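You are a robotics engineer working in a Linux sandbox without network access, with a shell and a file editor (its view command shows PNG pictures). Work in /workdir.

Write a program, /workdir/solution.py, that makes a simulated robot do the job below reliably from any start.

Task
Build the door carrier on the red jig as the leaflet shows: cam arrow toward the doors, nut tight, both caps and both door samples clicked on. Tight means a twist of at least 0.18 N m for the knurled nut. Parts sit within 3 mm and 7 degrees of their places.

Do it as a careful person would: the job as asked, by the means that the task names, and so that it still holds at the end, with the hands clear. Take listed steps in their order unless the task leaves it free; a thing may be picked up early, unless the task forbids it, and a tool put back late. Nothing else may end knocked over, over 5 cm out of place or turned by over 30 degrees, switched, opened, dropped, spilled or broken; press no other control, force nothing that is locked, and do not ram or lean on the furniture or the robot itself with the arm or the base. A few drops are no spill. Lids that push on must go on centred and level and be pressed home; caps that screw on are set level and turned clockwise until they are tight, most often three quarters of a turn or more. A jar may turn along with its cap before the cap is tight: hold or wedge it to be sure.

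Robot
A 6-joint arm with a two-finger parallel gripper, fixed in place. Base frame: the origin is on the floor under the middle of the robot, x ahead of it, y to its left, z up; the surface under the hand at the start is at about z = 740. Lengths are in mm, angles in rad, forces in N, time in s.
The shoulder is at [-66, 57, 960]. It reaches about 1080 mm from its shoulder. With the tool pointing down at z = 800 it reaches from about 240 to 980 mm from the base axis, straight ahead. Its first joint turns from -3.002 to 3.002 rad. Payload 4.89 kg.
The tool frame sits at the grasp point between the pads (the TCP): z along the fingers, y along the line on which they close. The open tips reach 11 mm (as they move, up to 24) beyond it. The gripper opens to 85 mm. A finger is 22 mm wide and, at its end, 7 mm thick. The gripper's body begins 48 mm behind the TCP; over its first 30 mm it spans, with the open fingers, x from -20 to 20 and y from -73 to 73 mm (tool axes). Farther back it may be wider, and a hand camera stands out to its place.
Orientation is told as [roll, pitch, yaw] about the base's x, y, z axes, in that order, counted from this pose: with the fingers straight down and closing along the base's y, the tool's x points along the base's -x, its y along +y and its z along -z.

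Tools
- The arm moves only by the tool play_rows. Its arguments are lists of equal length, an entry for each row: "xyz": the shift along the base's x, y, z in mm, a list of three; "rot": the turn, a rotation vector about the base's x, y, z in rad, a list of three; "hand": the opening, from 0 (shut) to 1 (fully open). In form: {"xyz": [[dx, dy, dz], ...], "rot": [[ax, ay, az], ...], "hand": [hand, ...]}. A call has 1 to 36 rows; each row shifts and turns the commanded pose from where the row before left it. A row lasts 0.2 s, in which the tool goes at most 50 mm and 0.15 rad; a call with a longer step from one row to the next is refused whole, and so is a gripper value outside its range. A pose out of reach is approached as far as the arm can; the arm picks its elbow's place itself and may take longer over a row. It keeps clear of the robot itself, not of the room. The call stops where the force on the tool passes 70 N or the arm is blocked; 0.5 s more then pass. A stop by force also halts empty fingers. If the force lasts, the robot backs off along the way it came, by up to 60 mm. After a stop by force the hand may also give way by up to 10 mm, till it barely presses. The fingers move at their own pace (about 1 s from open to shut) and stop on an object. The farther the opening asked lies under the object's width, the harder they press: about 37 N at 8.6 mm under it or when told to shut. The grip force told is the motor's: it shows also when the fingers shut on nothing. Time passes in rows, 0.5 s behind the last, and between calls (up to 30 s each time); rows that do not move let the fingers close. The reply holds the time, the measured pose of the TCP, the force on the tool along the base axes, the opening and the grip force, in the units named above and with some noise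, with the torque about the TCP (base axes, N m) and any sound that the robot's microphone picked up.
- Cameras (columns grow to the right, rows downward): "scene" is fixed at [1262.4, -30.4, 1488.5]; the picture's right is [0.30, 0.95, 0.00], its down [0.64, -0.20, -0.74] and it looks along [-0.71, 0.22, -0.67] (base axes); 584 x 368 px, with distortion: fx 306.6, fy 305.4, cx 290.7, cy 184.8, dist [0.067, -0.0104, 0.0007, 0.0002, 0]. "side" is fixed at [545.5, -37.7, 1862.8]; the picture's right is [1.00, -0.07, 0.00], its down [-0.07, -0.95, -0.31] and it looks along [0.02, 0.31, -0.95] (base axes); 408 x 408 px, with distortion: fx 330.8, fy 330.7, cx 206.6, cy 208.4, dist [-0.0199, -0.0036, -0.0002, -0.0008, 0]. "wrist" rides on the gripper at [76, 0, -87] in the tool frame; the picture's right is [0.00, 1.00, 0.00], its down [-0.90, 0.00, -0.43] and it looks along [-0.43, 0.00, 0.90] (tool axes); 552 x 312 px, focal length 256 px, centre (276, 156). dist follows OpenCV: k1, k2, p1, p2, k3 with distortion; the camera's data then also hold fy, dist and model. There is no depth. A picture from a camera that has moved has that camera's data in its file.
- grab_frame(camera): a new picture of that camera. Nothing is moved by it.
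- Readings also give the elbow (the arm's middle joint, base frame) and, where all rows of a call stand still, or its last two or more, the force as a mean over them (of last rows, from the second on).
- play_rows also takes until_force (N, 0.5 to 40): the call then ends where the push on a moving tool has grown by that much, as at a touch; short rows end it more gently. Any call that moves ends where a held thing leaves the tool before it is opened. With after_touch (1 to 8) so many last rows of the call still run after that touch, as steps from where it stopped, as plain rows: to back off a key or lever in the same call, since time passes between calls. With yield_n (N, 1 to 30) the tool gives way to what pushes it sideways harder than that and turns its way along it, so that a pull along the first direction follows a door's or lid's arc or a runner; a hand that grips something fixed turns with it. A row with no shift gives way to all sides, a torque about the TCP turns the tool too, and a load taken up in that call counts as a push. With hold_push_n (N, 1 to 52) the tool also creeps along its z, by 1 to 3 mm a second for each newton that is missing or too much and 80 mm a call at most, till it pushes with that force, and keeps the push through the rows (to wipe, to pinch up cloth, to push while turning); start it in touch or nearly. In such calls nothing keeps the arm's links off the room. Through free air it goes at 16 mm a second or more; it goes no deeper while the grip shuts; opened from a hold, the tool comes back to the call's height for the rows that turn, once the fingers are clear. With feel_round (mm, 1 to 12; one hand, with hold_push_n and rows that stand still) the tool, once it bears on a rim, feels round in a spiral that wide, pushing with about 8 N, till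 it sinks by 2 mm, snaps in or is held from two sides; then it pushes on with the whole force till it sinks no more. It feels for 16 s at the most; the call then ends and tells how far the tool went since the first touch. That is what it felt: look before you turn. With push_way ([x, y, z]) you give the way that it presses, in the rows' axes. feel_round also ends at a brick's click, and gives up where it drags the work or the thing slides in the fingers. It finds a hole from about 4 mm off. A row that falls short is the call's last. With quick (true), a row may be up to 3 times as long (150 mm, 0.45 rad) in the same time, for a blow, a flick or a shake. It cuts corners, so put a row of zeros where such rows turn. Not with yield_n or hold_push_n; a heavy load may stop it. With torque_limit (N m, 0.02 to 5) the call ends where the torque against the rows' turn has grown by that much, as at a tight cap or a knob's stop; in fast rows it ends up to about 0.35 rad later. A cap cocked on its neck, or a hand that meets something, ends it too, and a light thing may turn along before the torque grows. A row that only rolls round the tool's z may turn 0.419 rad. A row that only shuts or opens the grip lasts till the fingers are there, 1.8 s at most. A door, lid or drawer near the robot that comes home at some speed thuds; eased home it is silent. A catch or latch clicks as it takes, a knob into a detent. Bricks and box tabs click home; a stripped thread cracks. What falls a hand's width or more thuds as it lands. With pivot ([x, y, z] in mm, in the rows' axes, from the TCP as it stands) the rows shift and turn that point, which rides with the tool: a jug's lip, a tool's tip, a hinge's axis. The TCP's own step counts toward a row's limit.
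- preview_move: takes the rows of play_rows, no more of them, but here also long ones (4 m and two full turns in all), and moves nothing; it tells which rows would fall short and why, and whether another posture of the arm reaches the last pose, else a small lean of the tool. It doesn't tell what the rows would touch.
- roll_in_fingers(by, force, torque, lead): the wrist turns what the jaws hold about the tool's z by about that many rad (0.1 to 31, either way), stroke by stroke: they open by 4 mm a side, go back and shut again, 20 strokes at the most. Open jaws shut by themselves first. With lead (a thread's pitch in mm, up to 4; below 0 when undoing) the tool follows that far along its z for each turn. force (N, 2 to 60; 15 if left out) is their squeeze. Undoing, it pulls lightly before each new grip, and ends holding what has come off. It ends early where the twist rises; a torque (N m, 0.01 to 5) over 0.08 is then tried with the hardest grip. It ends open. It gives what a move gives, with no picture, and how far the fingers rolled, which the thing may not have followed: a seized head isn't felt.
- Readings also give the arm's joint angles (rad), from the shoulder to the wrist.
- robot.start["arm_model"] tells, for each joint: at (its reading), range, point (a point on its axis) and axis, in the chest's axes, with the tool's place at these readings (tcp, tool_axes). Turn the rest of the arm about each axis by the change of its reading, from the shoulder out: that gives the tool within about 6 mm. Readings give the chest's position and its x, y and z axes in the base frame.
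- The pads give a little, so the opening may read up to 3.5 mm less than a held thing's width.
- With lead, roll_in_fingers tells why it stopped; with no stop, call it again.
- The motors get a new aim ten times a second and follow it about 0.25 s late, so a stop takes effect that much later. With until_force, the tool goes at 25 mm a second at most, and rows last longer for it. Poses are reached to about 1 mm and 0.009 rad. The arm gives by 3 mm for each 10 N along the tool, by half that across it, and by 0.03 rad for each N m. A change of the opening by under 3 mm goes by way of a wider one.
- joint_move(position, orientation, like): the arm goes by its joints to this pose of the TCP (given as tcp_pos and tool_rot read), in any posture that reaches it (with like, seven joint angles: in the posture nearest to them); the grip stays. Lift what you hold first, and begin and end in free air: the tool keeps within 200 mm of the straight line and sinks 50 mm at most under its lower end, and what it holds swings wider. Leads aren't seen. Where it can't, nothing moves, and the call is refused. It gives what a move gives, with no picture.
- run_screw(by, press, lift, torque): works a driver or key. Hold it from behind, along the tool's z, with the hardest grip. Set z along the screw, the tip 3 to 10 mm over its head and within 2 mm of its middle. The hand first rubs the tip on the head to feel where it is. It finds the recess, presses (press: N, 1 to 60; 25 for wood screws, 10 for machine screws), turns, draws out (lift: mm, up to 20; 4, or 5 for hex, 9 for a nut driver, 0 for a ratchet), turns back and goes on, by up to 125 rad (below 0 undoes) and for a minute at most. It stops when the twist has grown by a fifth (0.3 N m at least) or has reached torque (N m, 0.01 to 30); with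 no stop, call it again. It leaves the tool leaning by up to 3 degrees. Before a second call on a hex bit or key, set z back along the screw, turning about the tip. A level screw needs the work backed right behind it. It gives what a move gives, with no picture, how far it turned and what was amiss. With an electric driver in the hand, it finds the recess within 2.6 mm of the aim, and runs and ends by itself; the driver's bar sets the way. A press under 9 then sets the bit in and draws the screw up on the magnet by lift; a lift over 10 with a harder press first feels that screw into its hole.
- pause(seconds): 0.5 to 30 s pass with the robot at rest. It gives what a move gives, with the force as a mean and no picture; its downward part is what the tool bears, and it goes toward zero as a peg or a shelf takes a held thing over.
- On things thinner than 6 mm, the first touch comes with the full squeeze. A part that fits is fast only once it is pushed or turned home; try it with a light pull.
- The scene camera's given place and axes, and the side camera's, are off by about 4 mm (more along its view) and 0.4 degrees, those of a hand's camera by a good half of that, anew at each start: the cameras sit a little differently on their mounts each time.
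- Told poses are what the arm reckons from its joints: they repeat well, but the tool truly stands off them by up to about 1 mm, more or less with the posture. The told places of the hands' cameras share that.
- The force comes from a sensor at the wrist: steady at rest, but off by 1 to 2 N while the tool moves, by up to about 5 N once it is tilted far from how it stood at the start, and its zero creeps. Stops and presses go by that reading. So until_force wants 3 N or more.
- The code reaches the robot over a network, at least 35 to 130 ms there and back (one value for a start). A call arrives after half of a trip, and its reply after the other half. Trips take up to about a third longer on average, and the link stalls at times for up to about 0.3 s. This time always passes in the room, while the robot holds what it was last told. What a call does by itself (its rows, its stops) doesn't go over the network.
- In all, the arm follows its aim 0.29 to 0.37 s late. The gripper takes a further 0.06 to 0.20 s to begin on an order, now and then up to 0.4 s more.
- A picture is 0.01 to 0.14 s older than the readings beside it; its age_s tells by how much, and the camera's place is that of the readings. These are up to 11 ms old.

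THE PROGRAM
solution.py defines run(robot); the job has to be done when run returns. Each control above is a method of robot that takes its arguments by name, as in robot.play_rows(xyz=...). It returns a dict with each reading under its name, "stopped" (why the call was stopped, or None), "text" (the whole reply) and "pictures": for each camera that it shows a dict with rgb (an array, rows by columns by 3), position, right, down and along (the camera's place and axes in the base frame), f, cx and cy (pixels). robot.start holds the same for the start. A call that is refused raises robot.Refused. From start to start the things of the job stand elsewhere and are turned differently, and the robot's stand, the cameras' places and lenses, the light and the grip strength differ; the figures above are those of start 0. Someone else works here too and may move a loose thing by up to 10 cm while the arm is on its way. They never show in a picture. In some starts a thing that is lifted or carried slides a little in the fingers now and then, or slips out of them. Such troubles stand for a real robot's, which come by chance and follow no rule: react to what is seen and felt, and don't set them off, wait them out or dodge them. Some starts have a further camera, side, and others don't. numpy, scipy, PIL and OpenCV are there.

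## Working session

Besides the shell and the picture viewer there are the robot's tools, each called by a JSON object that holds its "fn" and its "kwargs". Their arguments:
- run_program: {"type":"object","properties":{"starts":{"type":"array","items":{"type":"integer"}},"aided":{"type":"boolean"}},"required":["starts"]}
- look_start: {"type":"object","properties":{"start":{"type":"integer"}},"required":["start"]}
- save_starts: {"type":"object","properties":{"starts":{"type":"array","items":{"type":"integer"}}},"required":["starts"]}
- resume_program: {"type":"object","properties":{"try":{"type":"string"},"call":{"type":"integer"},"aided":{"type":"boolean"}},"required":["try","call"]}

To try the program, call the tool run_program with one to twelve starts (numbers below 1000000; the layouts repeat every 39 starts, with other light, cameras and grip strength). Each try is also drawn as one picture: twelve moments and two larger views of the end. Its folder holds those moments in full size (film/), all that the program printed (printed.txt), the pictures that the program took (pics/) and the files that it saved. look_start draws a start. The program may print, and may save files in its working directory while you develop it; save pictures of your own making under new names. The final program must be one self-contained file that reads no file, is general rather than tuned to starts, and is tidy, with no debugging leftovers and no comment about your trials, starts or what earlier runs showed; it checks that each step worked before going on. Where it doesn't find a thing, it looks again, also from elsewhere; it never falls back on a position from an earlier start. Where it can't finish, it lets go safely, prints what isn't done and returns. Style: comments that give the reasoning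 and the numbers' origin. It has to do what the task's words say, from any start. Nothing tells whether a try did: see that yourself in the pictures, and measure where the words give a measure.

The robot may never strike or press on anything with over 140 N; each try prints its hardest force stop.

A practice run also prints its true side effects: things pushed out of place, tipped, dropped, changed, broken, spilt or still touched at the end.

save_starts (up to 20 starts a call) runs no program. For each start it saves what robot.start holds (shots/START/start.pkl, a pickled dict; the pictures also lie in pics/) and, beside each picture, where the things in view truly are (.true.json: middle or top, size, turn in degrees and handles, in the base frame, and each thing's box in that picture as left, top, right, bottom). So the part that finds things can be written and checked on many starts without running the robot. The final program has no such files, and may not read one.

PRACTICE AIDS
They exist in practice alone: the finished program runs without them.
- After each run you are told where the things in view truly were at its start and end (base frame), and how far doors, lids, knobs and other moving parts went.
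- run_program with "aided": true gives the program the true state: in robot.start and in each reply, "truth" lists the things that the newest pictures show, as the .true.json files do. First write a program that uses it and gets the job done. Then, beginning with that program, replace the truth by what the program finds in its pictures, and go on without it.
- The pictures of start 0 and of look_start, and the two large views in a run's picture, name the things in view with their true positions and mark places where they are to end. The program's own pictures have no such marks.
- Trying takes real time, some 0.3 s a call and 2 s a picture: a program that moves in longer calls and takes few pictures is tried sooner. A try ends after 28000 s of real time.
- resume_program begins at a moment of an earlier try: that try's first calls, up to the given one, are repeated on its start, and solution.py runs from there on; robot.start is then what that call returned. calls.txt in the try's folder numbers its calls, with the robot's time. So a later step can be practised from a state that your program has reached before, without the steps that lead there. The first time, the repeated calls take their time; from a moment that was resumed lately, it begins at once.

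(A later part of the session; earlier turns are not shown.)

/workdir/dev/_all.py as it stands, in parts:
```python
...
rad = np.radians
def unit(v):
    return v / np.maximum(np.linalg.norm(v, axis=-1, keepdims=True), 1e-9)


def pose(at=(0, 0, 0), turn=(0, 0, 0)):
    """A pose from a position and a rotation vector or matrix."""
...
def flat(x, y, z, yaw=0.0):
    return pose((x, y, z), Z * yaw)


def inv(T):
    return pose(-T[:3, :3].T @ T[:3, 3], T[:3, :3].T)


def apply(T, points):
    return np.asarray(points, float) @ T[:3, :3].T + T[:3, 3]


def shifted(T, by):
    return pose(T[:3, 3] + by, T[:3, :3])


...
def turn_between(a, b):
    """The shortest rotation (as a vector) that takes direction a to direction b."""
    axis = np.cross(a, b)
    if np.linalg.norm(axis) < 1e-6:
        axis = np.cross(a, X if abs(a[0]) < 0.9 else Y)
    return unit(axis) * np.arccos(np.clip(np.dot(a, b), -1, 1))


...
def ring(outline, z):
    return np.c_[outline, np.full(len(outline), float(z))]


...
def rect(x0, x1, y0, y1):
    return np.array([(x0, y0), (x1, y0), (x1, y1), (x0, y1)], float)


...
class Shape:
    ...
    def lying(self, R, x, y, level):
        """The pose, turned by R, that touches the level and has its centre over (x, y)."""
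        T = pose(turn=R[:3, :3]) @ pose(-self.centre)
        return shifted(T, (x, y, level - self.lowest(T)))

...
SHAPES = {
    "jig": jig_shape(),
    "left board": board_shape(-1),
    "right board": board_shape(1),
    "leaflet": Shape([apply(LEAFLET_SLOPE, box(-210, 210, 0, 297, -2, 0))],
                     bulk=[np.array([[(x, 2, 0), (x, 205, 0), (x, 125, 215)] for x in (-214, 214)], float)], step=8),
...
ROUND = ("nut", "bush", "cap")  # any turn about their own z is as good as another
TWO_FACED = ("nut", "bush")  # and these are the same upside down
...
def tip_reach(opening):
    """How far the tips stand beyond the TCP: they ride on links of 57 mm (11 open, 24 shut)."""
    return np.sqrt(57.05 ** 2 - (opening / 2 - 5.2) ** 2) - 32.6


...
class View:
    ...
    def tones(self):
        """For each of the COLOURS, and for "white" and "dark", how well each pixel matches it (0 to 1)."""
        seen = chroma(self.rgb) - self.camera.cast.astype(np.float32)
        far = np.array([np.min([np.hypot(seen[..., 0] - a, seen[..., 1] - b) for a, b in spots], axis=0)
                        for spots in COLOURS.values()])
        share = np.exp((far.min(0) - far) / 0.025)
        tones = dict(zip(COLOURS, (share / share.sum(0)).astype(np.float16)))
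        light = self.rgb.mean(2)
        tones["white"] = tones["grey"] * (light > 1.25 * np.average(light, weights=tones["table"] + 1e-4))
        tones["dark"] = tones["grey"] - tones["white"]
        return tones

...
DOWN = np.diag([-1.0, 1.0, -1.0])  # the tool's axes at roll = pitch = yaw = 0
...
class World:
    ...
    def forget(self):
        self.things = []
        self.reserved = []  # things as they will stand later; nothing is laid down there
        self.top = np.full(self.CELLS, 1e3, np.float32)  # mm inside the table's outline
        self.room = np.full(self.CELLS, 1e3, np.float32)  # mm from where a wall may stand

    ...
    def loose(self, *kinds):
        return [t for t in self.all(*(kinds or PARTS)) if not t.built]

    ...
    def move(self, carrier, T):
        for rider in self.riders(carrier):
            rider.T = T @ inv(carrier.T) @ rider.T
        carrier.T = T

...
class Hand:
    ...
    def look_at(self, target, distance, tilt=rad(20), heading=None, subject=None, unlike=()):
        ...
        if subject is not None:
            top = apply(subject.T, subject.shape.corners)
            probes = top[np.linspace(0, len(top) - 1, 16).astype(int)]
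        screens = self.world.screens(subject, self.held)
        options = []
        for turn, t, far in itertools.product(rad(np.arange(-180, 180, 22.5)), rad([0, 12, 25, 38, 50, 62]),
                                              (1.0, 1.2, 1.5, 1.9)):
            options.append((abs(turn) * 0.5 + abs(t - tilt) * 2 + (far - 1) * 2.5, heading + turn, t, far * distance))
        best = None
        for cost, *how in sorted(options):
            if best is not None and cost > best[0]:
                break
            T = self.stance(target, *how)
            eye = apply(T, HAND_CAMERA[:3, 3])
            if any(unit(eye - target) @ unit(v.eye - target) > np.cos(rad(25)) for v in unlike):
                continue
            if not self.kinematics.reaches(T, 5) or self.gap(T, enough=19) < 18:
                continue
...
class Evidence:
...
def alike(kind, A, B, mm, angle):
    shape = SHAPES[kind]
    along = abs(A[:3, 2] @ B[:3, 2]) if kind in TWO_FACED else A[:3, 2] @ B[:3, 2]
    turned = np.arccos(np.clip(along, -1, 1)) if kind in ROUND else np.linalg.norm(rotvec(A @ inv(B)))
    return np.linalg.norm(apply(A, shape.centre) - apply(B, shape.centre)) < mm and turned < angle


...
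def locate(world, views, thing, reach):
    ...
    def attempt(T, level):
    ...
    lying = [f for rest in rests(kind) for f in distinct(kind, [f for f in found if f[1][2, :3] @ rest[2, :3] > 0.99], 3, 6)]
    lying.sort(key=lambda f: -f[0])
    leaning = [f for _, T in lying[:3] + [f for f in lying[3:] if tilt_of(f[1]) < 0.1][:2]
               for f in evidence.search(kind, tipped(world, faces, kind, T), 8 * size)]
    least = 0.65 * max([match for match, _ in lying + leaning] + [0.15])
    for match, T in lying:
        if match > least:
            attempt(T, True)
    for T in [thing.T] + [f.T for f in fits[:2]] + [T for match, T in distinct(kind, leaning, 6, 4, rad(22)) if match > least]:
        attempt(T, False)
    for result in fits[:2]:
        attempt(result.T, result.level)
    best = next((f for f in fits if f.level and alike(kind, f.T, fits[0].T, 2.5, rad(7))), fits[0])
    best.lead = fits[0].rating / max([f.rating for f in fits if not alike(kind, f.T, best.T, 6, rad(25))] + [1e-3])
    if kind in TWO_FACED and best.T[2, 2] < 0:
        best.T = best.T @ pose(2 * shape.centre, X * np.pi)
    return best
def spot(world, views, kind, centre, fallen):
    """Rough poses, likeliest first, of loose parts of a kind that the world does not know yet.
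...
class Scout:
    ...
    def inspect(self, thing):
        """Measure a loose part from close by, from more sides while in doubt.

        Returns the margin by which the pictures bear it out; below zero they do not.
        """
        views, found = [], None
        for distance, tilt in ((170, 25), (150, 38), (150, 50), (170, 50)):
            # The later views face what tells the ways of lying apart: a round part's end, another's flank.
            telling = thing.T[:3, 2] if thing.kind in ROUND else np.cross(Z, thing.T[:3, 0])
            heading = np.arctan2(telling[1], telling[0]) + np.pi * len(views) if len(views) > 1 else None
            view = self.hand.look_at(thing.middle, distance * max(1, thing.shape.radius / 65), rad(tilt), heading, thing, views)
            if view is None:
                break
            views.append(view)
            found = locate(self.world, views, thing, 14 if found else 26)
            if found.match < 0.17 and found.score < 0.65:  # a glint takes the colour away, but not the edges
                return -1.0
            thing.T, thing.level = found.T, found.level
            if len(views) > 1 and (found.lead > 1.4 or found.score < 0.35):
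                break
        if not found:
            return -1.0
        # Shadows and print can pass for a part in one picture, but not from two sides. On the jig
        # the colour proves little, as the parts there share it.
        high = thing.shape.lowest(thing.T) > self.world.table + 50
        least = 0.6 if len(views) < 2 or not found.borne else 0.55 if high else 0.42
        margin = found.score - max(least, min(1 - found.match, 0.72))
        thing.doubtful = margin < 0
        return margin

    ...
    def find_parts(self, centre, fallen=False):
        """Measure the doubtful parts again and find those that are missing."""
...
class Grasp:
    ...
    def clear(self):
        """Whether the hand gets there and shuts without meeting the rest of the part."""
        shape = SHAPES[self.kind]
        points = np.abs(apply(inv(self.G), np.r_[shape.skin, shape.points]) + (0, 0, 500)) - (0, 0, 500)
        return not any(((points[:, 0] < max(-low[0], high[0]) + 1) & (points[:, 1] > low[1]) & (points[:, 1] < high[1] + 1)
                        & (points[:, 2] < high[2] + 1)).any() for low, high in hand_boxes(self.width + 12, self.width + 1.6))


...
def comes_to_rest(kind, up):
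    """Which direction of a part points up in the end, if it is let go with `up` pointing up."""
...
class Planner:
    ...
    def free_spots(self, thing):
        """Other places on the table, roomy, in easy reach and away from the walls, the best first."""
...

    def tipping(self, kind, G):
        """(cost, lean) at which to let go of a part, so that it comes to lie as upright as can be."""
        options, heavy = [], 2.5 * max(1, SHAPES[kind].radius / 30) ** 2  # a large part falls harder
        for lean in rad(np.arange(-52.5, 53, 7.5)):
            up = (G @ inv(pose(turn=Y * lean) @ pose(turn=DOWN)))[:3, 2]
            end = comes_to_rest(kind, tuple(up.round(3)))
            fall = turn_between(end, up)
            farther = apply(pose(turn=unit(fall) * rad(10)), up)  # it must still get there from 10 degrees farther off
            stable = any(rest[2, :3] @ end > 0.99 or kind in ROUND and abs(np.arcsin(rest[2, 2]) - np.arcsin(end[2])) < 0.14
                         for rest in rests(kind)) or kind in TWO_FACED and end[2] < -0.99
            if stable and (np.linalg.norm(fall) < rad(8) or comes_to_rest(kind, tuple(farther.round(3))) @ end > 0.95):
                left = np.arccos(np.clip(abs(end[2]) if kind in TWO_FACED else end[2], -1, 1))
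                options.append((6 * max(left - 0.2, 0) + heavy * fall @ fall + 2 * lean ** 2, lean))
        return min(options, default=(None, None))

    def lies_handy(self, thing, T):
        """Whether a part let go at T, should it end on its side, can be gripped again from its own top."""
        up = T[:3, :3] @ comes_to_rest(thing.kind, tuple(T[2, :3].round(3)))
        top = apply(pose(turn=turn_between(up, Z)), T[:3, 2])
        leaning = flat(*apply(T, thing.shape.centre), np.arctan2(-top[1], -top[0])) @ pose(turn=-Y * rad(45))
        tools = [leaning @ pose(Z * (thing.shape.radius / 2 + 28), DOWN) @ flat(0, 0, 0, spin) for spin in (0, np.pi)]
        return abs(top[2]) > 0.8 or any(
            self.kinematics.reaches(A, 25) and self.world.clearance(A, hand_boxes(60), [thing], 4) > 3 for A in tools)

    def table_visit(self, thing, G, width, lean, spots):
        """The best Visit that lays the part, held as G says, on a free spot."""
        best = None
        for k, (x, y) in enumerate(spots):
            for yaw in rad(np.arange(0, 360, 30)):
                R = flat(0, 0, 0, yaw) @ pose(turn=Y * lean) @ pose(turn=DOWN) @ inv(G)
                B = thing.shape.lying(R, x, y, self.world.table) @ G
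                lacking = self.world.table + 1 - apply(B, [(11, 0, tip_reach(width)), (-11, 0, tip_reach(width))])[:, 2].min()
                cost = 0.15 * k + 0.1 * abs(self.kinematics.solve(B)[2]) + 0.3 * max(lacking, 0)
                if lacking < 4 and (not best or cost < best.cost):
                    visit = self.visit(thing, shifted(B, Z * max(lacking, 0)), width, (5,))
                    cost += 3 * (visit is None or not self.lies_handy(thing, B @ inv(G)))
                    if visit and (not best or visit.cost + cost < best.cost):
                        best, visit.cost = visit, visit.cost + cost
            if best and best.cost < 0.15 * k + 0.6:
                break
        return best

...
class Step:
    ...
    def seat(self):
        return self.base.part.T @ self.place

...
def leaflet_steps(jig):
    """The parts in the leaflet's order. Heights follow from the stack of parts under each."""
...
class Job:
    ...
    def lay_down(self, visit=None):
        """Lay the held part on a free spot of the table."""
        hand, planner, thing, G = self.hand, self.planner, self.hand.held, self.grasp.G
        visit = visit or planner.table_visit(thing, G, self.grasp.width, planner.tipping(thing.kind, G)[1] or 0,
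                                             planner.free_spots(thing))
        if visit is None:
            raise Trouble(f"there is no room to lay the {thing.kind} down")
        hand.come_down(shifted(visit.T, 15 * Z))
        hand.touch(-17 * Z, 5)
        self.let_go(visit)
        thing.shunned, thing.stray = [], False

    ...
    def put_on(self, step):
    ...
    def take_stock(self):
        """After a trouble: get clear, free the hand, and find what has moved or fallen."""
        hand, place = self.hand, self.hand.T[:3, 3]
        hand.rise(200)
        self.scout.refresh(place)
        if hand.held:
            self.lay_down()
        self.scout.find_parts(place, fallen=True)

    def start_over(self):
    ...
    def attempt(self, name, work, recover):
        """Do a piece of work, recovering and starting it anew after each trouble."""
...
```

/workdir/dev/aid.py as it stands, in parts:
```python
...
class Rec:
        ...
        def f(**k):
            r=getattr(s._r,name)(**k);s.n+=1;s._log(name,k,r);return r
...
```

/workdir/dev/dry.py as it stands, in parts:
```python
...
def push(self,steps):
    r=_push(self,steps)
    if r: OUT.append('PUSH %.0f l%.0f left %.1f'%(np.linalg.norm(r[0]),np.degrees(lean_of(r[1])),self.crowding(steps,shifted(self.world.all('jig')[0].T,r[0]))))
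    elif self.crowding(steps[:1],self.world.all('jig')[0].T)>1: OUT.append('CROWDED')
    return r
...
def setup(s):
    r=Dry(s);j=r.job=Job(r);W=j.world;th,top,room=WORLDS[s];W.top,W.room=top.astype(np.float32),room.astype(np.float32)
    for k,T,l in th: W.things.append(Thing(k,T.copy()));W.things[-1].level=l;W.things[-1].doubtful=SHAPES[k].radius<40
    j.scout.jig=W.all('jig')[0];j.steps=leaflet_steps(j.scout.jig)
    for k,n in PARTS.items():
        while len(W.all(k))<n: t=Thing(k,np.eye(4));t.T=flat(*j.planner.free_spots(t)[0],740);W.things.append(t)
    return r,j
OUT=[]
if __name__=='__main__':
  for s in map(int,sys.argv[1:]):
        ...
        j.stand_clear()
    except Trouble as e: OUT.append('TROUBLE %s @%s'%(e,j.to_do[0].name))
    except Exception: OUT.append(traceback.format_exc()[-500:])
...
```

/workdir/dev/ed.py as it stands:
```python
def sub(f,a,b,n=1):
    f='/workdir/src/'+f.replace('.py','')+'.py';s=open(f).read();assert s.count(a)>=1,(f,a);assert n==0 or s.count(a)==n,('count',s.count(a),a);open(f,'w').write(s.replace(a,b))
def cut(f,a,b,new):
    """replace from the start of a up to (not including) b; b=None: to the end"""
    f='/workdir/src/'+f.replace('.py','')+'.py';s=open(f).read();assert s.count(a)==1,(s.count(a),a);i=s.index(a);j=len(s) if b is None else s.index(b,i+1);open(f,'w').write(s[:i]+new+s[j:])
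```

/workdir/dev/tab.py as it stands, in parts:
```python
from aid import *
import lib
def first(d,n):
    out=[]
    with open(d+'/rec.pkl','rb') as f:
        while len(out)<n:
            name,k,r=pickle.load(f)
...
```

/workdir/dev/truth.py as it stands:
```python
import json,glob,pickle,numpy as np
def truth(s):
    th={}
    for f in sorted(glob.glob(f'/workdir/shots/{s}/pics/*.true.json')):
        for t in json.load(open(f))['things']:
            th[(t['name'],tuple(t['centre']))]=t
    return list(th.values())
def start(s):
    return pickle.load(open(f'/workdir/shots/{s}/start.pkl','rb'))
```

View /workdir/v/see.png

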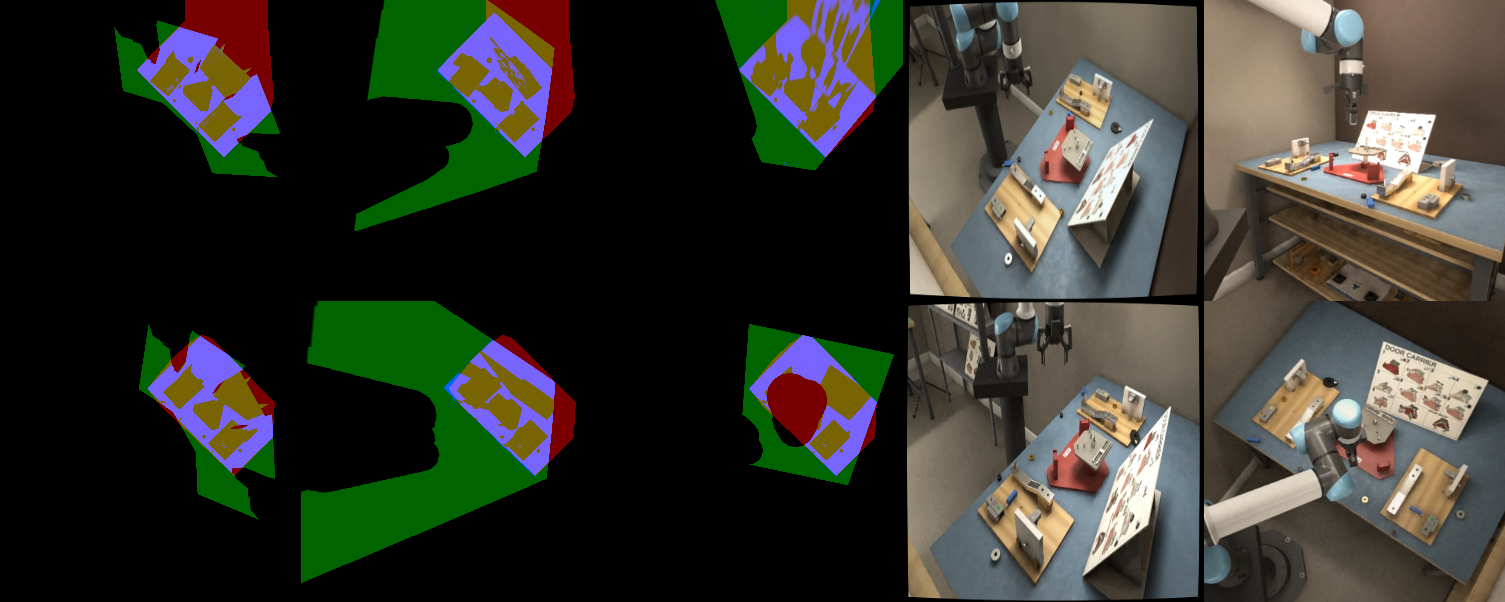

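```bash
cd /workdir/dev; export OMP_NUM_THREADS=1 OPENBLAS_NUM_THREADS=1; cat > /tmp/e6.py <<'EOF'
from ed import *
sub('c_vision','''        light = self.rgb.mean(2)
''','''        light = self.rgb.mean(2)
        tones["table"] *= self.rgb.min(2) < 215  # overexposed white has lost its cast
''')
# seats as hypotheses
sub('d_motion','''        self.reserved = []  #''','''        self.seats = []  # (kind, pose) of the free seats, into which a part may fall
        self.reserved = []  #''')
sub('e_find','''    for T in [thing.T] + [f.T''','''    for seat_kind, T in world.seats:
        if seat_kind == kind and alike(kind, T, thing.T, 2 * reach * size, 2 * np.pi):
            attempt(T, True)
    for T in [thing.T] + [f.T''')
sub('i_job','''        self.scout.find_parts(place, fallen=True)
''','''        self.world.seats = [(step.kind, step.seat()) for step in self.to_do if step.base.part]
        self.scout.find_parts(place, fallen=True)
''')
sub('f_scout','''        least = 0.6 if len(views) < 2 or not found.borne else 0.55 if high else 0.42
        margin = found.score - max(least, min(1 - found.match, 0.72))
''','''        least = 0.6 if len(views) < 2 or not found.borne else 0.55 if high else 0.35
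        margin = found.score - max(least, min(1.02 - found.match, 0.72))
''')
cut('g_grasp','    def tipping(self','    def lies_handy','''    def tipping(self, kind, G):
        """(cost, the tool's turn) at which to let go of a part, so that it comes to lie as upright as can be.

        The tool leans best about its line of closing. Leaning across it, one finger ends under the part.
        """
        shape, options = SHAPES[kind], []
        for axis, lean in itertools.product((Y, X), rad(np.arange(-52.5, 53, 7.5))):
            tool = pose(turn=axis * lean) @ pose(turn=DOWN)
            up = (G @ inv(tool))[:3, 2]
            end = comes_to_rest(kind, tuple(up.round(3)))
            fall = turn_between(end, up)
            farther = apply(pose(turn=unit(fall) * rad(10)), up)  # it must still get there from 10 degrees farther off
            stable = any(rest[2, :3] @ end > 0.99 or kind in ROUND and abs(np.arcsin(rest[2, 2]) - np.arcsin(end[2])) < 0.14
                         for rest in rests(kind)) or kind in TWO_FACED and end[2] < -0.99
            if stable and (np.linalg.norm(fall) < rad(8) or comes_to_rest(kind, tuple(farther.round(3))) @ end > 0.95):
                left = np.arccos(np.clip(abs(end[2]) if kind in TWO_FACED else end[2], -1, 1))
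                sinks = np.subtract(*((shape.centre - shape.corners) @ np.c_[up, end]).max(0))  # mm, of its centre
                options.append((6 * max(left - 0.2, 0) + 2.5 * max(1, sinks / 6) * fall @ fall + (2 + 2 * axis[0]) * lean ** 2, tool))
        return min(options, key=lambda o: o[0], default=(None, pose(turn=DOWN)))

''')
sub('g_grasp','def table_visit(self, thing, G, width, lean, spots):','def table_visit(self, thing, G, width, tool, spots):')
sub('g_grasp','"""The best Visit that lays the part, held as G says, on a free spot."""','"""The best Visit that lays the part, held as G says, on a free spot, with the tool leaning as given."""')
sub('g_grasp','R = flat(0, 0, 0, yaw) @ pose(turn=Y * lean) @ pose(turn=DOWN) @ inv(G)','R = flat(0, 0, 0, yaw) @ tool @ inv(G)')
sub('g_grasp','''                lacking = self.world.table + 1 - apply(B, [(11, 0, tip_reach(width)), (-11, 0, tip_reach(width))])[:, 2].min()
''','''                lacking = self.world.table + 1 - apply(B, ring(rect(-11, 11, -half, half), tip_reach(width)))[:, 2].min()
''')
sub('g_grasp','''        best = None
        for k, (x, y) in enumerate(spots):''','''        best, half = None, width / 2 + 12.5  # to the outside of a finger that has let go
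        for k, (x, y) in enumerate(spots):''')
sub('i_job','planner.tipping(thing.kind, G)[1] or 0,','planner.tipping(thing.kind, G)[1],')
EOF
PYTHONPATH=. python3 /tmp/e6.py; python3 tab.py '20' | tr '|' '\n' | grep -E "_31|_32|_86" ; cat > restall.py <<'EOF'
"""every rest of every kind, on a free spot: can it be brought to its seat?"""
from dry import *
import dry
def case(s,k,ri,rng):
    r,j=setup(s);W=j.world
    for t in W.things: t.doubtful=False
    sh=j.planner.push(j.steps[-1:])
    if sh: W.move(j.scout.jig,shifted(j.scout.jig.T,sh[0]))
    for st in j.steps[:k]:
        t=min(W.loose(st.kind),key=lambda t:np.linalg.norm(t.middle-st.seat()[:3,3]));t.T=st.seat();t.built=True;st.part=t
    st=j.steps[k];t=W.loose(st.kind)[0]
    for o in W.loose(st.kind)[1:]: o.built=True
    x,y=j.planner.free_spots(t)[0];t.T=t.shape.lying(flat(0,0,0,rng.random()*7)@rests(t.kind)[ri],x,y,740);t.level=True
    return r,j,st,t
if __name__=='__main__':
  s=int(sys.argv[1]);rng=np.random.default_rng(s)
  for k in eval(sys.argv[2]):
    kind=leaflet_steps(None)[k].kind
    for ri,R in enumerate(rests(kind)):
        if ri==0: continue
        OUT.clear();t0=time.time();r,j,st,t=case(s,k,ri,rng)
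        try: j.put_on(st)
        except Trouble as e: OUT.append('TROUBLE %s'%str(e)[:20])
        print(kind,R[2,:3].round(1),'; '.join(o.replace(kind+' ','').replace('>table ','>') for o in OUT[:8]),OUT[-1] if len(OUT)>8 else '',r.worst or '','| cpu%d'%(time.time()-t0),flush=True)
EOF
(timeout 550 python3 restall.py 0 "[0,2,4,5,6,10]" > /tmp/d1.txt 2>&1 & timeout 550 python3 restall.py 0 "[8,12]" > /tmp/d2.txt 2>&1; wait); cut -c1-200 /tmp/d1.txt /tmp/d2.txt
```

```text
 020_31 1244x806 fill 0.99 
 020_32 1265x834 fill 0.94 
 020_86 1237x869 fill 0.98 
arm [ 0.1  0.  -1. ] 15.7 l52/45; >t90; 13.1 l30/30; >t90; 13.1 l30/30; >t90; 13.1 l30/30; >t90 TROUBLE no grip takes the ar  | cpu17
arm [-1.  0.  0.] 11.8 l48/37; >t91; 9.7 l30/23; >t91; 9.7 l30/23; >t91; 9.7 l30/23; >t91 TROUBLE no grip takes the ar  | cpu11
arm [0. 1. 0.] 10.1 l30/23; >t91; 9.8 l30/23; >t91; 9.7 l30/23; >t91; 9.7 l30/23; >t91 TROUBLE no grip takes the ar  | cpu6
arm [ 0. -1.  0.] 9.7 l30/23; >t91; 8.8 l15/8; >t83; 9.7 l30/23; >t91; 9.7 l30/23; >t91 TROUBLE no grip takes the ar  | cpu7
damper [0. 1. 0.] 3.8 l15/52; >t0   | cpu7
damper [1. 0. 0.] 2.3 l30/45; >t1   | cpu8
damper [ 0.  0. -1.] door 0.3 l0/0; >t0; TROUBLE no grip takes the da   | cpu33
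damper [ 0. -1.  0.] 8.9 l0/0; >t90; 3.6 l30/38; >t0   | cpu7
cam [-0.6 -0.8  0. ] 5.3 l61/30   | cpu1
cam [-0.6  0.8  0. ] 5.2 l61/30   | cpu3
cam [1.  0.1 0. ] 5.1 l60/30   | cpu2
cam [ 0.  0. -1.] 13.2 l60/30; >t90; 5.0 l60/30   | cpu13
nut [-0.9  0.5  0. ] 2.5 l30/38; >t0   | cpu5
bush [-1.   0.1  0. ] 2.5 l30/30; >t1   | cpu7
cap [0.6 0.8 0. ] 2.9 l16/45; >t1   | cpu7
cap [ 0.  0. -1.] 12.4 l60/15; >t91; 2.6 l31/30; >t1   | cpu8
right holder [0. 1. 0.] 5.9 l0/52; >t0   | cpu7
right holder [ 0. -1.  0.] 6.7 l0/52; >t0   | cpu11
right holder [ 0.  0. -1.] 11.4 l45/38; >t89; 4.1 l59/30   | cpu14
right holder [1. 0. 0.] 4.3 l60/30   | cpu3
right holder [-1.  0.  0.] 6.4 l0/52; >t0   | cpu4
door [ 0.   0.9 -0.4] 10.1 l23/0; >t90; 4.5 l45/45; >t0   | cpu6
door [ 0.  -0.9  0.5] TROUBLE no grip takes the do   | cpu2
door [ 0.  0. -1.] 18.8 l0/45; >t112; 14.2 l23/37; >t92; 13.1 l13/15; >t90; 13.2 l15/15; >t90 TROUBLE no grip takes the do  | cpu16
door [ 0.7 -0.7  0. ] 7.0 l61/45   | cpu3
door [-0.7 -0.7  0. ] 9.1 l47/52; >t0   | cpu3
door [0. 1. 0.] 9.6 l0/0; >t90; 4.5 l45/45; >t0   | cpu2
```

```bash
cd /workdir; ls; wc -l src/*.py; ls runs | tail -20; cat dev/mk.sh
```

```text
dev
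pics
runs
shots
solution.py
src
src_020
start0
v
   245 src/a_geometry.py
   193 src/b_shapes.py
   293 src/c_vision.py
   440 src/d_motion.py
   306 src/e_find.py
   197 src/f_scout.py
   352 src/g_grasp.py
    45 src/h_steps.py
   396 src/i_job.py
  2467 total
020_start22
020_start24
020_start31
020_start32
020_start46
020_start55
020_start58
020_start66
020_start76
020_start86
021_start100
021_start101
021_start102
021_start103
022_start104
022_start105
022_start106
022_start107
022_start108
022_start109
#!/bin/bash
# mk.sh [final | RESUME path | -] [inject module]
cd /workdir; cat src/*.py > solution.py
if [ "$1" != final ]; then
  echo "
import sys; sys.path.insert(0,'/workdir/dev'); import hooks
RESUME=$([ -n "$1" -a "$1" != - ] && echo "'$1'" || echo None)
hooks.install(globals(), $([ -n "$2" ] && echo "__import__('$2').inject" || echo None))" >> solution.py
fi
```

```bash
cd /workdir; cat src/a_geometry.py src/b_shapes.py
```

```text
import collections
import contextlib
import functools
import itertools

import cv2
import numpy as np
from scipy import ndimage
from scipy.spatial import ConvexHull
from scipy.spatial.distance import cdist
from scipy.spatial.transform import Rotation

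cv2.setNumThreads(1)


# ======================================================================================
# Poses (4 x 4 matrices, mm) and shapes
# ======================================================================================

X, Y, Z = np.eye(3)
rad = np.radians


def unit(v):
    return v / np.maximum(np.linalg.norm(v, axis=-1, keepdims=True), 1e-9)


def pose(at=(0, 0, 0), turn=(0, 0, 0)):
    """A pose from a position and a rotation vector or matrix."""
    T = np.eye(4)
    turn = np.asarray(turn, float)
    T[:3, :3] = turn if turn.ndim == 2 else cv2.Rodrigues(turn)[0]
    T[:3, 3] = at
    return T


def flat(x, y, z, yaw=0.0):
    return pose((x, y, z), Z * yaw)


def inv(T):
    return pose(-T[:3, :3].T @ T[:3, 3], T[:3, :3].T)


def apply(T, points):
    return np.asarray(points, float) @ T[:3, :3].T + T[:3, 3]


def shifted(T, by):
    return pose(T[:3, 3] + by, T[:3, :3])


def rotvec(R):
    return Rotation.from_matrix(R[:3, :3]).as_rotvec()


def yaw_of(T):
    return np.arctan2(T[1, 0], T[0, 0])


def tilt_of(T):
    return np.arccos(np.clip(T[2, 2], -1, 1))


def wrap(angle):
    return (angle + np.pi) % (2 * np.pi) - np.pi


def turn_between(a, b):
    """The shortest rotation (as a vector) that takes direction a to direction b."""
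    axis = np.cross(a, b)
    if np.linalg.norm(axis) < 1e-6:
        axis = np.cross(a, X if abs(a[0]) < 0.9 else Y)
    return unit(axis) * np.arccos(np.clip(np.dot(a, b), -1, 1))


def disc(radius):
    """A round kernel for widening or narrowing masks and maps."""
    k = np.arange(-int(radius), int(radius) + 1)
    return (np.hypot(k, k[:, None]) <= radius + 0.3).astype(np.uint8)


def ring(outline, z):
    return np.c_[outline, np.full(len(outline), float(z))]


def circle(r, x=0.0, y=0.0, n=24):
    a = np.arange(n) * 2 * np.pi / n
    return np.c_[x + r * np.cos(a), y + r * np.sin(a)]


def rect(x0, x1, y0, y1):
    return np.array([(x0, y0), (x1, y0), (x1, y1), (x0, y1)], float)


def mirrored(right_half):
    half = np.array(right_half, float)
    return np.r_[half, half[::-1] * (-1, 1)]


def prism(outline, z0, z1):
    """A convex solid is kept as its two end rings, corner by corner."""
    return np.array([ring(outline, z0), ring(outline, z1)])


def box(x0, x1, y0, y1, z0, z1):
    return prism(rect(x0, x1, y0, y1), z0, z1)


def faces(solid):
    """Outward normals and offsets of a solid's side faces, then of its two ends."""
    low, high = solid
    middle = solid.mean(axis=(0, 1))
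    side = np.cross(np.roll(high, -1, 0) - low, high - np.roll(low, -1, 0))
    end = np.cross(low - low.mean(0), np.roll(low, -1, 0) - low.mean(0)).sum(0)
    normals = unit(np.r_[side, [end, end]])
    points = np.r_[low, [low[0], high[0]]]
    normals *= np.sign(((points - middle) * normals).sum(1))[:, None]
    return normals, (normals * points).sum(1)


def hidden(eye, points, normals, offsets):
    """Which points a convex solid hides from the eye (clipping of the lines of sight)."""
    room = offsets - 0.15 - points @ normals.T
    rate = (eye - points) @ normals.T
    t = room / np.where(np.abs(rate) < 1e-9, 1e-9, rate)
    enter = np.where(rate < 0, t, 0).max(1)
    leave = np.where(rate >= 0, t, 1).min(1)
    return enter < leave


class Shape:
    """Convex solids plus flat marks (hole rims, labels), sampled along their edges.

    Solids in `bulk` hide things and stand in the way, but their edges are not matched.
    A mark is (closed outline, normal of the face it lies on).
    """

    def __init__(self, solids, marks=(), bulk=(), step=2.5):
        self.solids = list(solids) + list(bulk)
        self.faces = [faces(s) for s in self.solids]
        self.corners = np.concatenate([s.reshape(-1, 3) for s in self.solids])
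        self.middle = (self.corners.min(0) + self.corners.max(0)) / 2
        self.radius = np.linalg.norm(self.corners - self.middle, axis=1).max()
        rows = [np.zeros((0, 12))]
        for k, (low, high) in enumerate(solids):
            normals, n, edges = self.faces[k][0], len(low), []
            for i in range(n):
                j = (i + 1) % n
                edges += [(low[i], low[j], normals[i], normals[n]),
                          (high[i], high[j], normals[i], normals[n + 1]),
                          (low[j], high[j], normals[i], normals[j])]
            samples = self._sample(edges, step)
            for other, (normals, offsets) in enumerate(self.faces):
                if other != k:  # a joint between two solids shows no edge
                    samples = samples[(samples[:, :3] @ normals.T - offsets).max(1) > 0.3]
            rows.append(samples)
        unmarked = sum(map(len, rows))
        for outline, normal in marks:
            edges = [(a, b, normal, normal) for a, b in zip(outline, np.roll(outline, -1, 0))]
            rows.append(self._sample(edges, step / 2))
        self.points, self.along, self.side_a, self.side_b = np.split(np.concatenate(rows), 4, axis=1)
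        self.marked = np.arange(len(self.points)) >= unmarked
        # Facets of a round side show an edge only where they form the outline.
        self.smooth = ((self.side_a * self.side_b).sum(1) > 0.9) & ~self.marked

    def skin(self):
        """Points on the surface, close enough that no finger fits between them."""
        step = 4.0 if self.radius < 60 else 6.0 if self.radius < 240 else 14.0
        return np.concatenate([self._skin(s, step) for s in self.solids])

    def centre(self):
        """The centre of mass, taking all solids to be equally dense."""
        pieces = []
        for solid in self.solids:
            corners = solid.reshape(-1, 3)
            pieces += [np.r_[face, [corners.mean(0)]] for face in corners[ConvexHull(corners).simplices]]
        return np.average(np.mean(pieces, 1), 0, np.abs(np.linalg.det(np.diff(pieces, axis=1))))

    def ledges(self):
        """(height, outline) of the level top faces, 20 mm wide or more, on which a part can come to lie."""
        found = []
        for corners in (solid.reshape(-1, 3) for solid in self.solids):
            top = corners[corners[:, 2] > corners[:, 2].max() - 0.1].astype(np.float32)
            outline = cv2.convexHull(top[:, :2].copy())
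            if min(cv2.minAreaRect(outline)[1]) > 20:
                found.append((float(top[0, 2]), outline))
        return found

    def lowest(self, T):
        return apply(T, self.corners)[:, 2].min()

    def lying(self, R, x, y, level):
        """The pose, turned by R, that touches the level and has its centre over (x, y)."""
        T = pose(turn=R[:3, :3]) @ pose(-self.centre)
        return shifted(T, (x, y, level - self.lowest(T)))

    @staticmethod
    def _sample(edges, step):
        rows = []
        for a, b, side_a, side_b in edges:
            n = max(1, round(np.linalg.norm(b - a) / step))
            points = a + np.outer((np.arange(n) + 0.5) / n, b - a)
            rows.append(np.c_[points, np.tile(np.r_[unit(b - a), side_a, side_b], (n, 1))])
        return np.concatenate(rows)

    @staticmethod
    def _skin(solid, step):
        low, high = solid
        lines = []
        for t in np.linspace(0, 1, int(np.linalg.norm(high - low, axis=1).max() / step) + 2):
            loop = low + t * (high - low)
            middle = loop.mean(0)
            inward = int(np.linalg.norm(loop - middle, axis=1).max() / step) + 1 if t in (0, 1) else 1
            for k in range(inward):
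                a = loop + (middle - loop) * k / inward
                for p, q in zip(a, np.roll(a, -1, 0)):
                    lines.append(np.linspace(p, q, int(np.linalg.norm(q - p) / step) + 1, endpoint=False))
        points = np.concatenate(lines)
        return points[np.unique(np.round(points * 1.5 / step), axis=0, return_index=True)[1]]

    def hides(self, T, eye, points):
        """Which points (base frame) this shape, standing at T, hides from the eye."""
        back = inv(T)
        eye, points = apply(back, eye), apply(back, points)
        sight = unit(points - eye)
        near = np.flatnonzero(np.linalg.norm(np.cross(self.middle - eye, sight), axis=1) < self.radius)
        out = np.zeros(len(points), bool)
        for normals, offsets in self.faces if len(near) else ():
            out[near] |= hidden(eye, points[near], normals, offsets)
        return out

    def visible(self, T, eye):
        """Indices of the edge samples that can show from the eye."""
        sight = unit(apply(inv(T), eye) - self.points)
        a, b = (sight * self.side_a).sum(1), (sight * self.side_b).sum(1)
        index = np.flatnonzero(np.where(self.smooth, a * b < 0, np.maximum(a, b) > 0.05))
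        return index[~self.hides(T, eye, apply(T, self.points[index]))]

    def depth_inside(self, points):
        """How deep points (own frame) lie inside the shape; below zero they are outside."""
        return np.max([(offsets[:, None] - normals @ points.T).min(0) for normals, offsets in self.faces], axis=0)


# ======================================================================================
# The things of the job. Sizes in mm, measured on close pictures from several sides.
# Each shape's origin lies on its underside, under the hole or pin that locates it.
# ======================================================================================

def rod(r, x, y, z0, z1):
    return prism(circle(r, x, y, 16), z0, z1)


def pin(x, y, z0, z1):
    """An 8 mm pin whose last 4 mm taper."""
    return [rod(4, x, y, z0, z1 - 4), np.array([ring(circle(4, x, y, 16), z1 - 4), ring(circle(2.6, x, y, 16), z1)])]


def swept(profile, y0, y1):
    """A profile given in x and z, drawn out along y."""
    x, z = np.array(profile, float).T
    return np.array([np.c_[x, np.full(len(x), y), z] for y in (y0, y1)])


def rounded_box(x0, x1, y0, y1, z0, z1, r=2.5):
    """Rounded long edges count only where they form the outline, hence the fine facets."""
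    a = rad([0, 22.5, 45, 67.5, 90])
    section = np.concatenate([np.c_[y + r * np.cos(a + k * np.pi / 2), z + r * np.sin(a + k * np.pi / 2)]
                              for k, (y, z) in enumerate([(y1 - r, z1 - r), (y0 + r, z1 - r),
                                                          (y0 + r, z0 + r), (y1 - r, z0 + r)])])
    return np.array([np.c_[np.full(len(section), x), section] for x in (x0, x1)])


def on_top(outline, z):
    return ring(outline, z), Z


def arm_seat(side):
    """An arm's place on the jig: on pins 40 and 70 mm from the stud, 45 degrees off the middle."""
    return flat(0, 0, 100, rad(-90 + 45 * side)) @ flat(40, 0, 0)


JIG_LABEL = box(-25.5, 25.5, -150.1, -131, 10.8, 10.9)


def jig_shape():
    """Origin: on the table under the stud; the doors come at -y, the dampers at +y."""
    solids = [prism(mirrored([(129.8, -165), (169.7, -110), (60.5, 64)]), 0, 10.9),
              prism(mirrored([(44.8, -75.2), (74.7, -45.3), (74.7, 61.4)]), 92.6, 99.9),
              box(-6.8, 6.8, -6.8, 6.8, 99.9, 122.1), rod(4.75, 0, 0, 122.1, 138.5),
              box(-61.8, 61.8, 33.6, 55.8, 99.9, 108.4)]
    marks = [(JIG_LABEL[1], Z)]
    for side in (-1, 1):
        marks.append(on_top(rect(7.4 * side, 58.7 * side, 37.2, 52.1), 108.4))
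        on_arm = pin(0, 0, -0.1, 17.1) + pin(30, 0, -0.1, 17.1) + [
            box(120.6, 138.2, -24.6, 24.6, -89.1, -22.5),
            box(120.6, 138.2, 18.6, 24.6, -22.5, -16), box(120.6, 138.2, -24.6, -18.6, -22.5, -16)]
        solids += [apply(arm_seat(side), s) for s in on_arm]
    return Shape(solids, marks, bulk=[rod(22, 0, 0, 10.9, 92.6)], step=4)


def board_shape(side):
    """side is +1 for the right board and -1 for the left, its mirror image."""
    fittings = [box(-97, -61, 11, 59, 12, 44), box(-97, -61, -129, -78, 12, 22), rod(3, -6.5, -30.5, 12, 18)]
    fittings += [box(x, x + 7, y, y + 16, 12, 33) for x in (53.5, 79) for y in (41, 133)]
    return Shape([box(-115, 115, -165, 165, 0, 12)], bulk=[s * (side, 1, 1) for s in fittings], step=6)


def holder_shape(side):
    """The socket opens toward +x; the side block of the right holder lies at -y."""
    mouth = np.array([(61.2, -11.1, 3.5), (61.2, 11.1, 3.5), (61.2, 11.1, 19.6), (61.2, -11.1, 19.6)])
    return Shape([rounded_box(-20.2, 61.2, -15.9, 15.9, 0, 27),
                  rounded_box(4, 59, -28.9, -15.9, 2.5, 23.2) * (1, side, 1)],
                 [on_top(circle(3.8), 27), on_top(circle(7, 45), 27), on_top(rect(14, 19.9, -8.4, 8.4), 27),
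                  on_top(rect(23, 28.9, -8.4, 8.4), 27), (mouth, X)])


def door_shape():
    """The panel's back lies at y = 0; the tongue points along +y, its middle at z = 86.5."""
    taper = np.array([[(-w, y, 86.5 - h), (w, y, 86.5 - h), (w, y, 86.5 + h), (-w, y, 86.5 + h)]
                      for w, y, h in ((10.25, 43.7, 7.5), (6.05, 50.1, 3.5))])
    plate = swept([(31.5, 95.3), (-31.5, 95.3), (-31.5, 70), (-24, 62), (24, 62), (31.5, 70)], 0, 4.6)
    knob = swept(circle(10, 0, 49, 12), -35.5, -17.8)
    return Shape([box(-59.9, 59.9, -17.8, 0, 0, 99.8), plate, box(-12.5, 12.5, 4.6, 24.5, 75.5, 97.8),
                  box(-10.25, 10.25, 24.5, 43.7, 79, 94), taper], bulk=[knob], step=3)


def cam_shape():
    """A disc drawn out to a nose along +x, which carries the arrow."""
    a = rad(np.linspace(53.5, 306.5, 27))
    outline = np.r_[28 * np.c_[np.cos(a), np.sin(a)], [(41.2, -1.6), (41.2, 1.6)]]
    return Shape([prism(outline, 0, 12)], [on_top(rect(-7.3, 7.3, -7.3, 7.3), 12),
                                           on_top([(21.7, -7.5), (38, 0), (21.7, 7.5)], 12)])


def washer_shape(r, height, hole):
    return Shape([prism(circle(r, n=32), 0, height)],
                 [on_top(circle(hole), height), (ring(circle(hole), 0), -Z)])


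LEAFLET_SLOPE = pose((0, 0, 5), X * rad(60.2))  # an A3 sheet that leans back by 30 degrees
SHAPES = {
    "jig": jig_shape(),
    "left board": board_shape(-1),
    "right board": board_shape(1),
    "leaflet": Shape([apply(LEAFLET_SLOPE, box(-210, 210, 0, 297, -2, 0))],
                     bulk=[np.array([[(x, 2, 0), (x, 205, 0), (x, 125, 215)] for x in (-214, 214)], float)], step=8),
    "arm": Shape([box(-20.5, 48.2, -18, 18, 0, 12.5),
                  swept([(48.2, 0), (110.4, -22), (110.4, -9.5), (48.2, 12.5)], -18, 18),
                  box(110.4, 203.4, -18, 18, -22, -9.5), box(200.3, 203.4, -18, 18, -9.5, 11.8),
                  *pin(182, 0, -9.5, 36.4)],
                 [on_top(circle(4.4), 12.5), on_top(circle(4.4, 30), 12.5),  # the holes, then the two bends
                  on_top([(48.2, -13), (48.2, 13)], 12.5), on_top([(110.4, -13), (110.4, 13)], -9.5)], step=3),
    "left holder": holder_shape(-1),
    "right holder": holder_shape(1),
    "door": door_shape(),
    "damper": Shape([box(-25, 25, -6.9, 6.9, 0, 17.8),
                     np.array([np.c_[np.full(16, x), circle(1.9, 0, 4.8, 16)] for x in (25, 38)])], step=2),
    "cam": cam_shape(),
    "nut": washer_shape(16.5, 14.7, 5.4),
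    "bush": washer_shape(12.8, 7.7, 4.5),
    "cap": Shape([prism(circle(9.9, n=32), 0, 12.8),
                  np.array([ring(circle(9.9, n=32), 12.8), ring(circle(9.1, n=32), 13.8)])],
                 [(ring(circle(4.3), 0), -Z)]),
}
PARTS = {"arm": 2, "door": 2, "left holder": 1, "right holder": 1, "cam": 1, "nut": 1, "damper": 2, "bush": 2, "cap": 2}
BOARDS = ("left board", "right board")
SIDES = {1: "right", -1: "left"}
ROUND = ("nut", "bush", "cap")  # any turn about their own z is as good as another
TWO_FACED = ("nut", "bush")  # and these are the same upside down
COLOUR_OF = {**dict.fromkeys(SHAPES, "grey"), "jig": "red", "left board": "wood", "right board": "wood",
             "leaflet": "white", "damper": "blue", "bush": "brass", "cam": "dark", "cap": "dark"}


@functools.lru_cache(None)
def rests(kind):
    """The turns (upright first) in which a part lies still: tipping it by 13 degrees lifts it."""
    shape, ups = SHAPES[kind], [Z]
    if shape.radius > 150:
        return [np.eye(4)]
    for up in -ConvexHull(shape.corners).equations[:, :3]:
        tipped = apply(pose(turn=turn_between(Z, up)), unit(ring(circle(np.tan(rad(13))), 1)))
        heights = ((shape.centre - shape.corners) @ np.r_[[up], tipped].T).max(0)
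        like = [np.cos(np.arccos(u[2]) - np.arccos(np.clip(up[2], -1, 1))) if kind in ROUND else u @ up for u in ups]
        if heights[0] < heights[1:].min() + 0.06 and max(like) < np.cos(rad(15)) and (up[2] > -0.9 or kind not in TWO_FACED):
            ups.append(unit(up))
    return [pose(turn=turn_between(up, Z)) for up in ups]


# The hand. Its camera sits in the tool frame as the robot's description gives it.
HAND_CAMERA = pose((75.6, 0, -87), np.array([(0, 1, 0), (-0.9027, 0, -0.4303), (-0.4303, 0, 0.9027)]).T)
FULL_OPENING = 85.0


def tip_reach(opening):
    """How far the tips stand beyond the TCP: they ride on links of 57 mm (11 open, 24 shut)."""
    return np.sqrt(57.05 ** 2 - (opening / 2 - 5.2) ** 2) - 32.6


@functools.lru_cache(None)
def finger_shape(opening):
    """What the fingers hide in the hand camera's picture, with a millimetre to spare."""
    h, tip = opening / 2, tip_reach(opening)
    one = [box(-12, 12, h - 1, h + 8, tip - 38, tip + 1), box(-10, 10, h + 7, h + 15, tip - 38, tip - 4),
           box(-16, 16, h - 1, h + 20, tip - 58, tip - 36), box(-15, 15, h + 15, h + 36, tip - 56, tip - 37),
           np.array([ring(rect(-15, 15, h + 15, h + 36), tip - 45), ring(rect(-15, 15, 45, 75), -70)])]
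    return Shape([], bulk=one + [s * (1, -1, 1) for s in one])


def hand_boxes(opening, shut=None):
    """Boxes (low and high corners, y >= 0 half) round the hand while it shuts down to `shut`."""
    shut = opening if shut is None else shut
    h, inner, high, low = opening / 2, shut / 2, tip_reach(opening), tip_reach(shut)
    return np.array([
        [(-11, inner, high - 8), (11, h + 7.5, low)],  # tips
        [(-11, inner, high - 38), (11, h + 14, low - 6)],  # fingers
        [(-16, inner, high - 58), (16, h + 32, low - 36)],  # knuckles
        [(-19, -9, -50), (19, min(h + 44, 74), low - 52)],  # links
        [(-30, -9, -90), (30, 46, -50)], [(-19, -9, -90), (19, 74, -48)],  # body
        [(-43, -9, -290), (43, 45, -85)],  # flange and wrist
        [(40, -9, -130), (108, 20, -72)], [(-60, -9, -128), (-30, 25, -76)],  # camera, cable box
    ], float)


@functools.lru_cache(None)
def hand_skin(opening, shut):
    """Points on those boxes, 12 mm apart and up to the flange."""
    points = []
    for low, high in hand_boxes(opening, shut):
        low = np.maximum(low, (-200, 0, -200))
        grid = np.meshgrid(*[np.linspace(a, b, int((b - a) / 12) + 2) for a, b in zip(low, high)])
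        grid = np.stack(grid, -1).reshape(-1, 3)
        points.append(grid[((grid == low) | (grid == high)).any(1)])
    points = np.concatenate(points)
    return np.r_[points, points * (1, -1, 1)]
```

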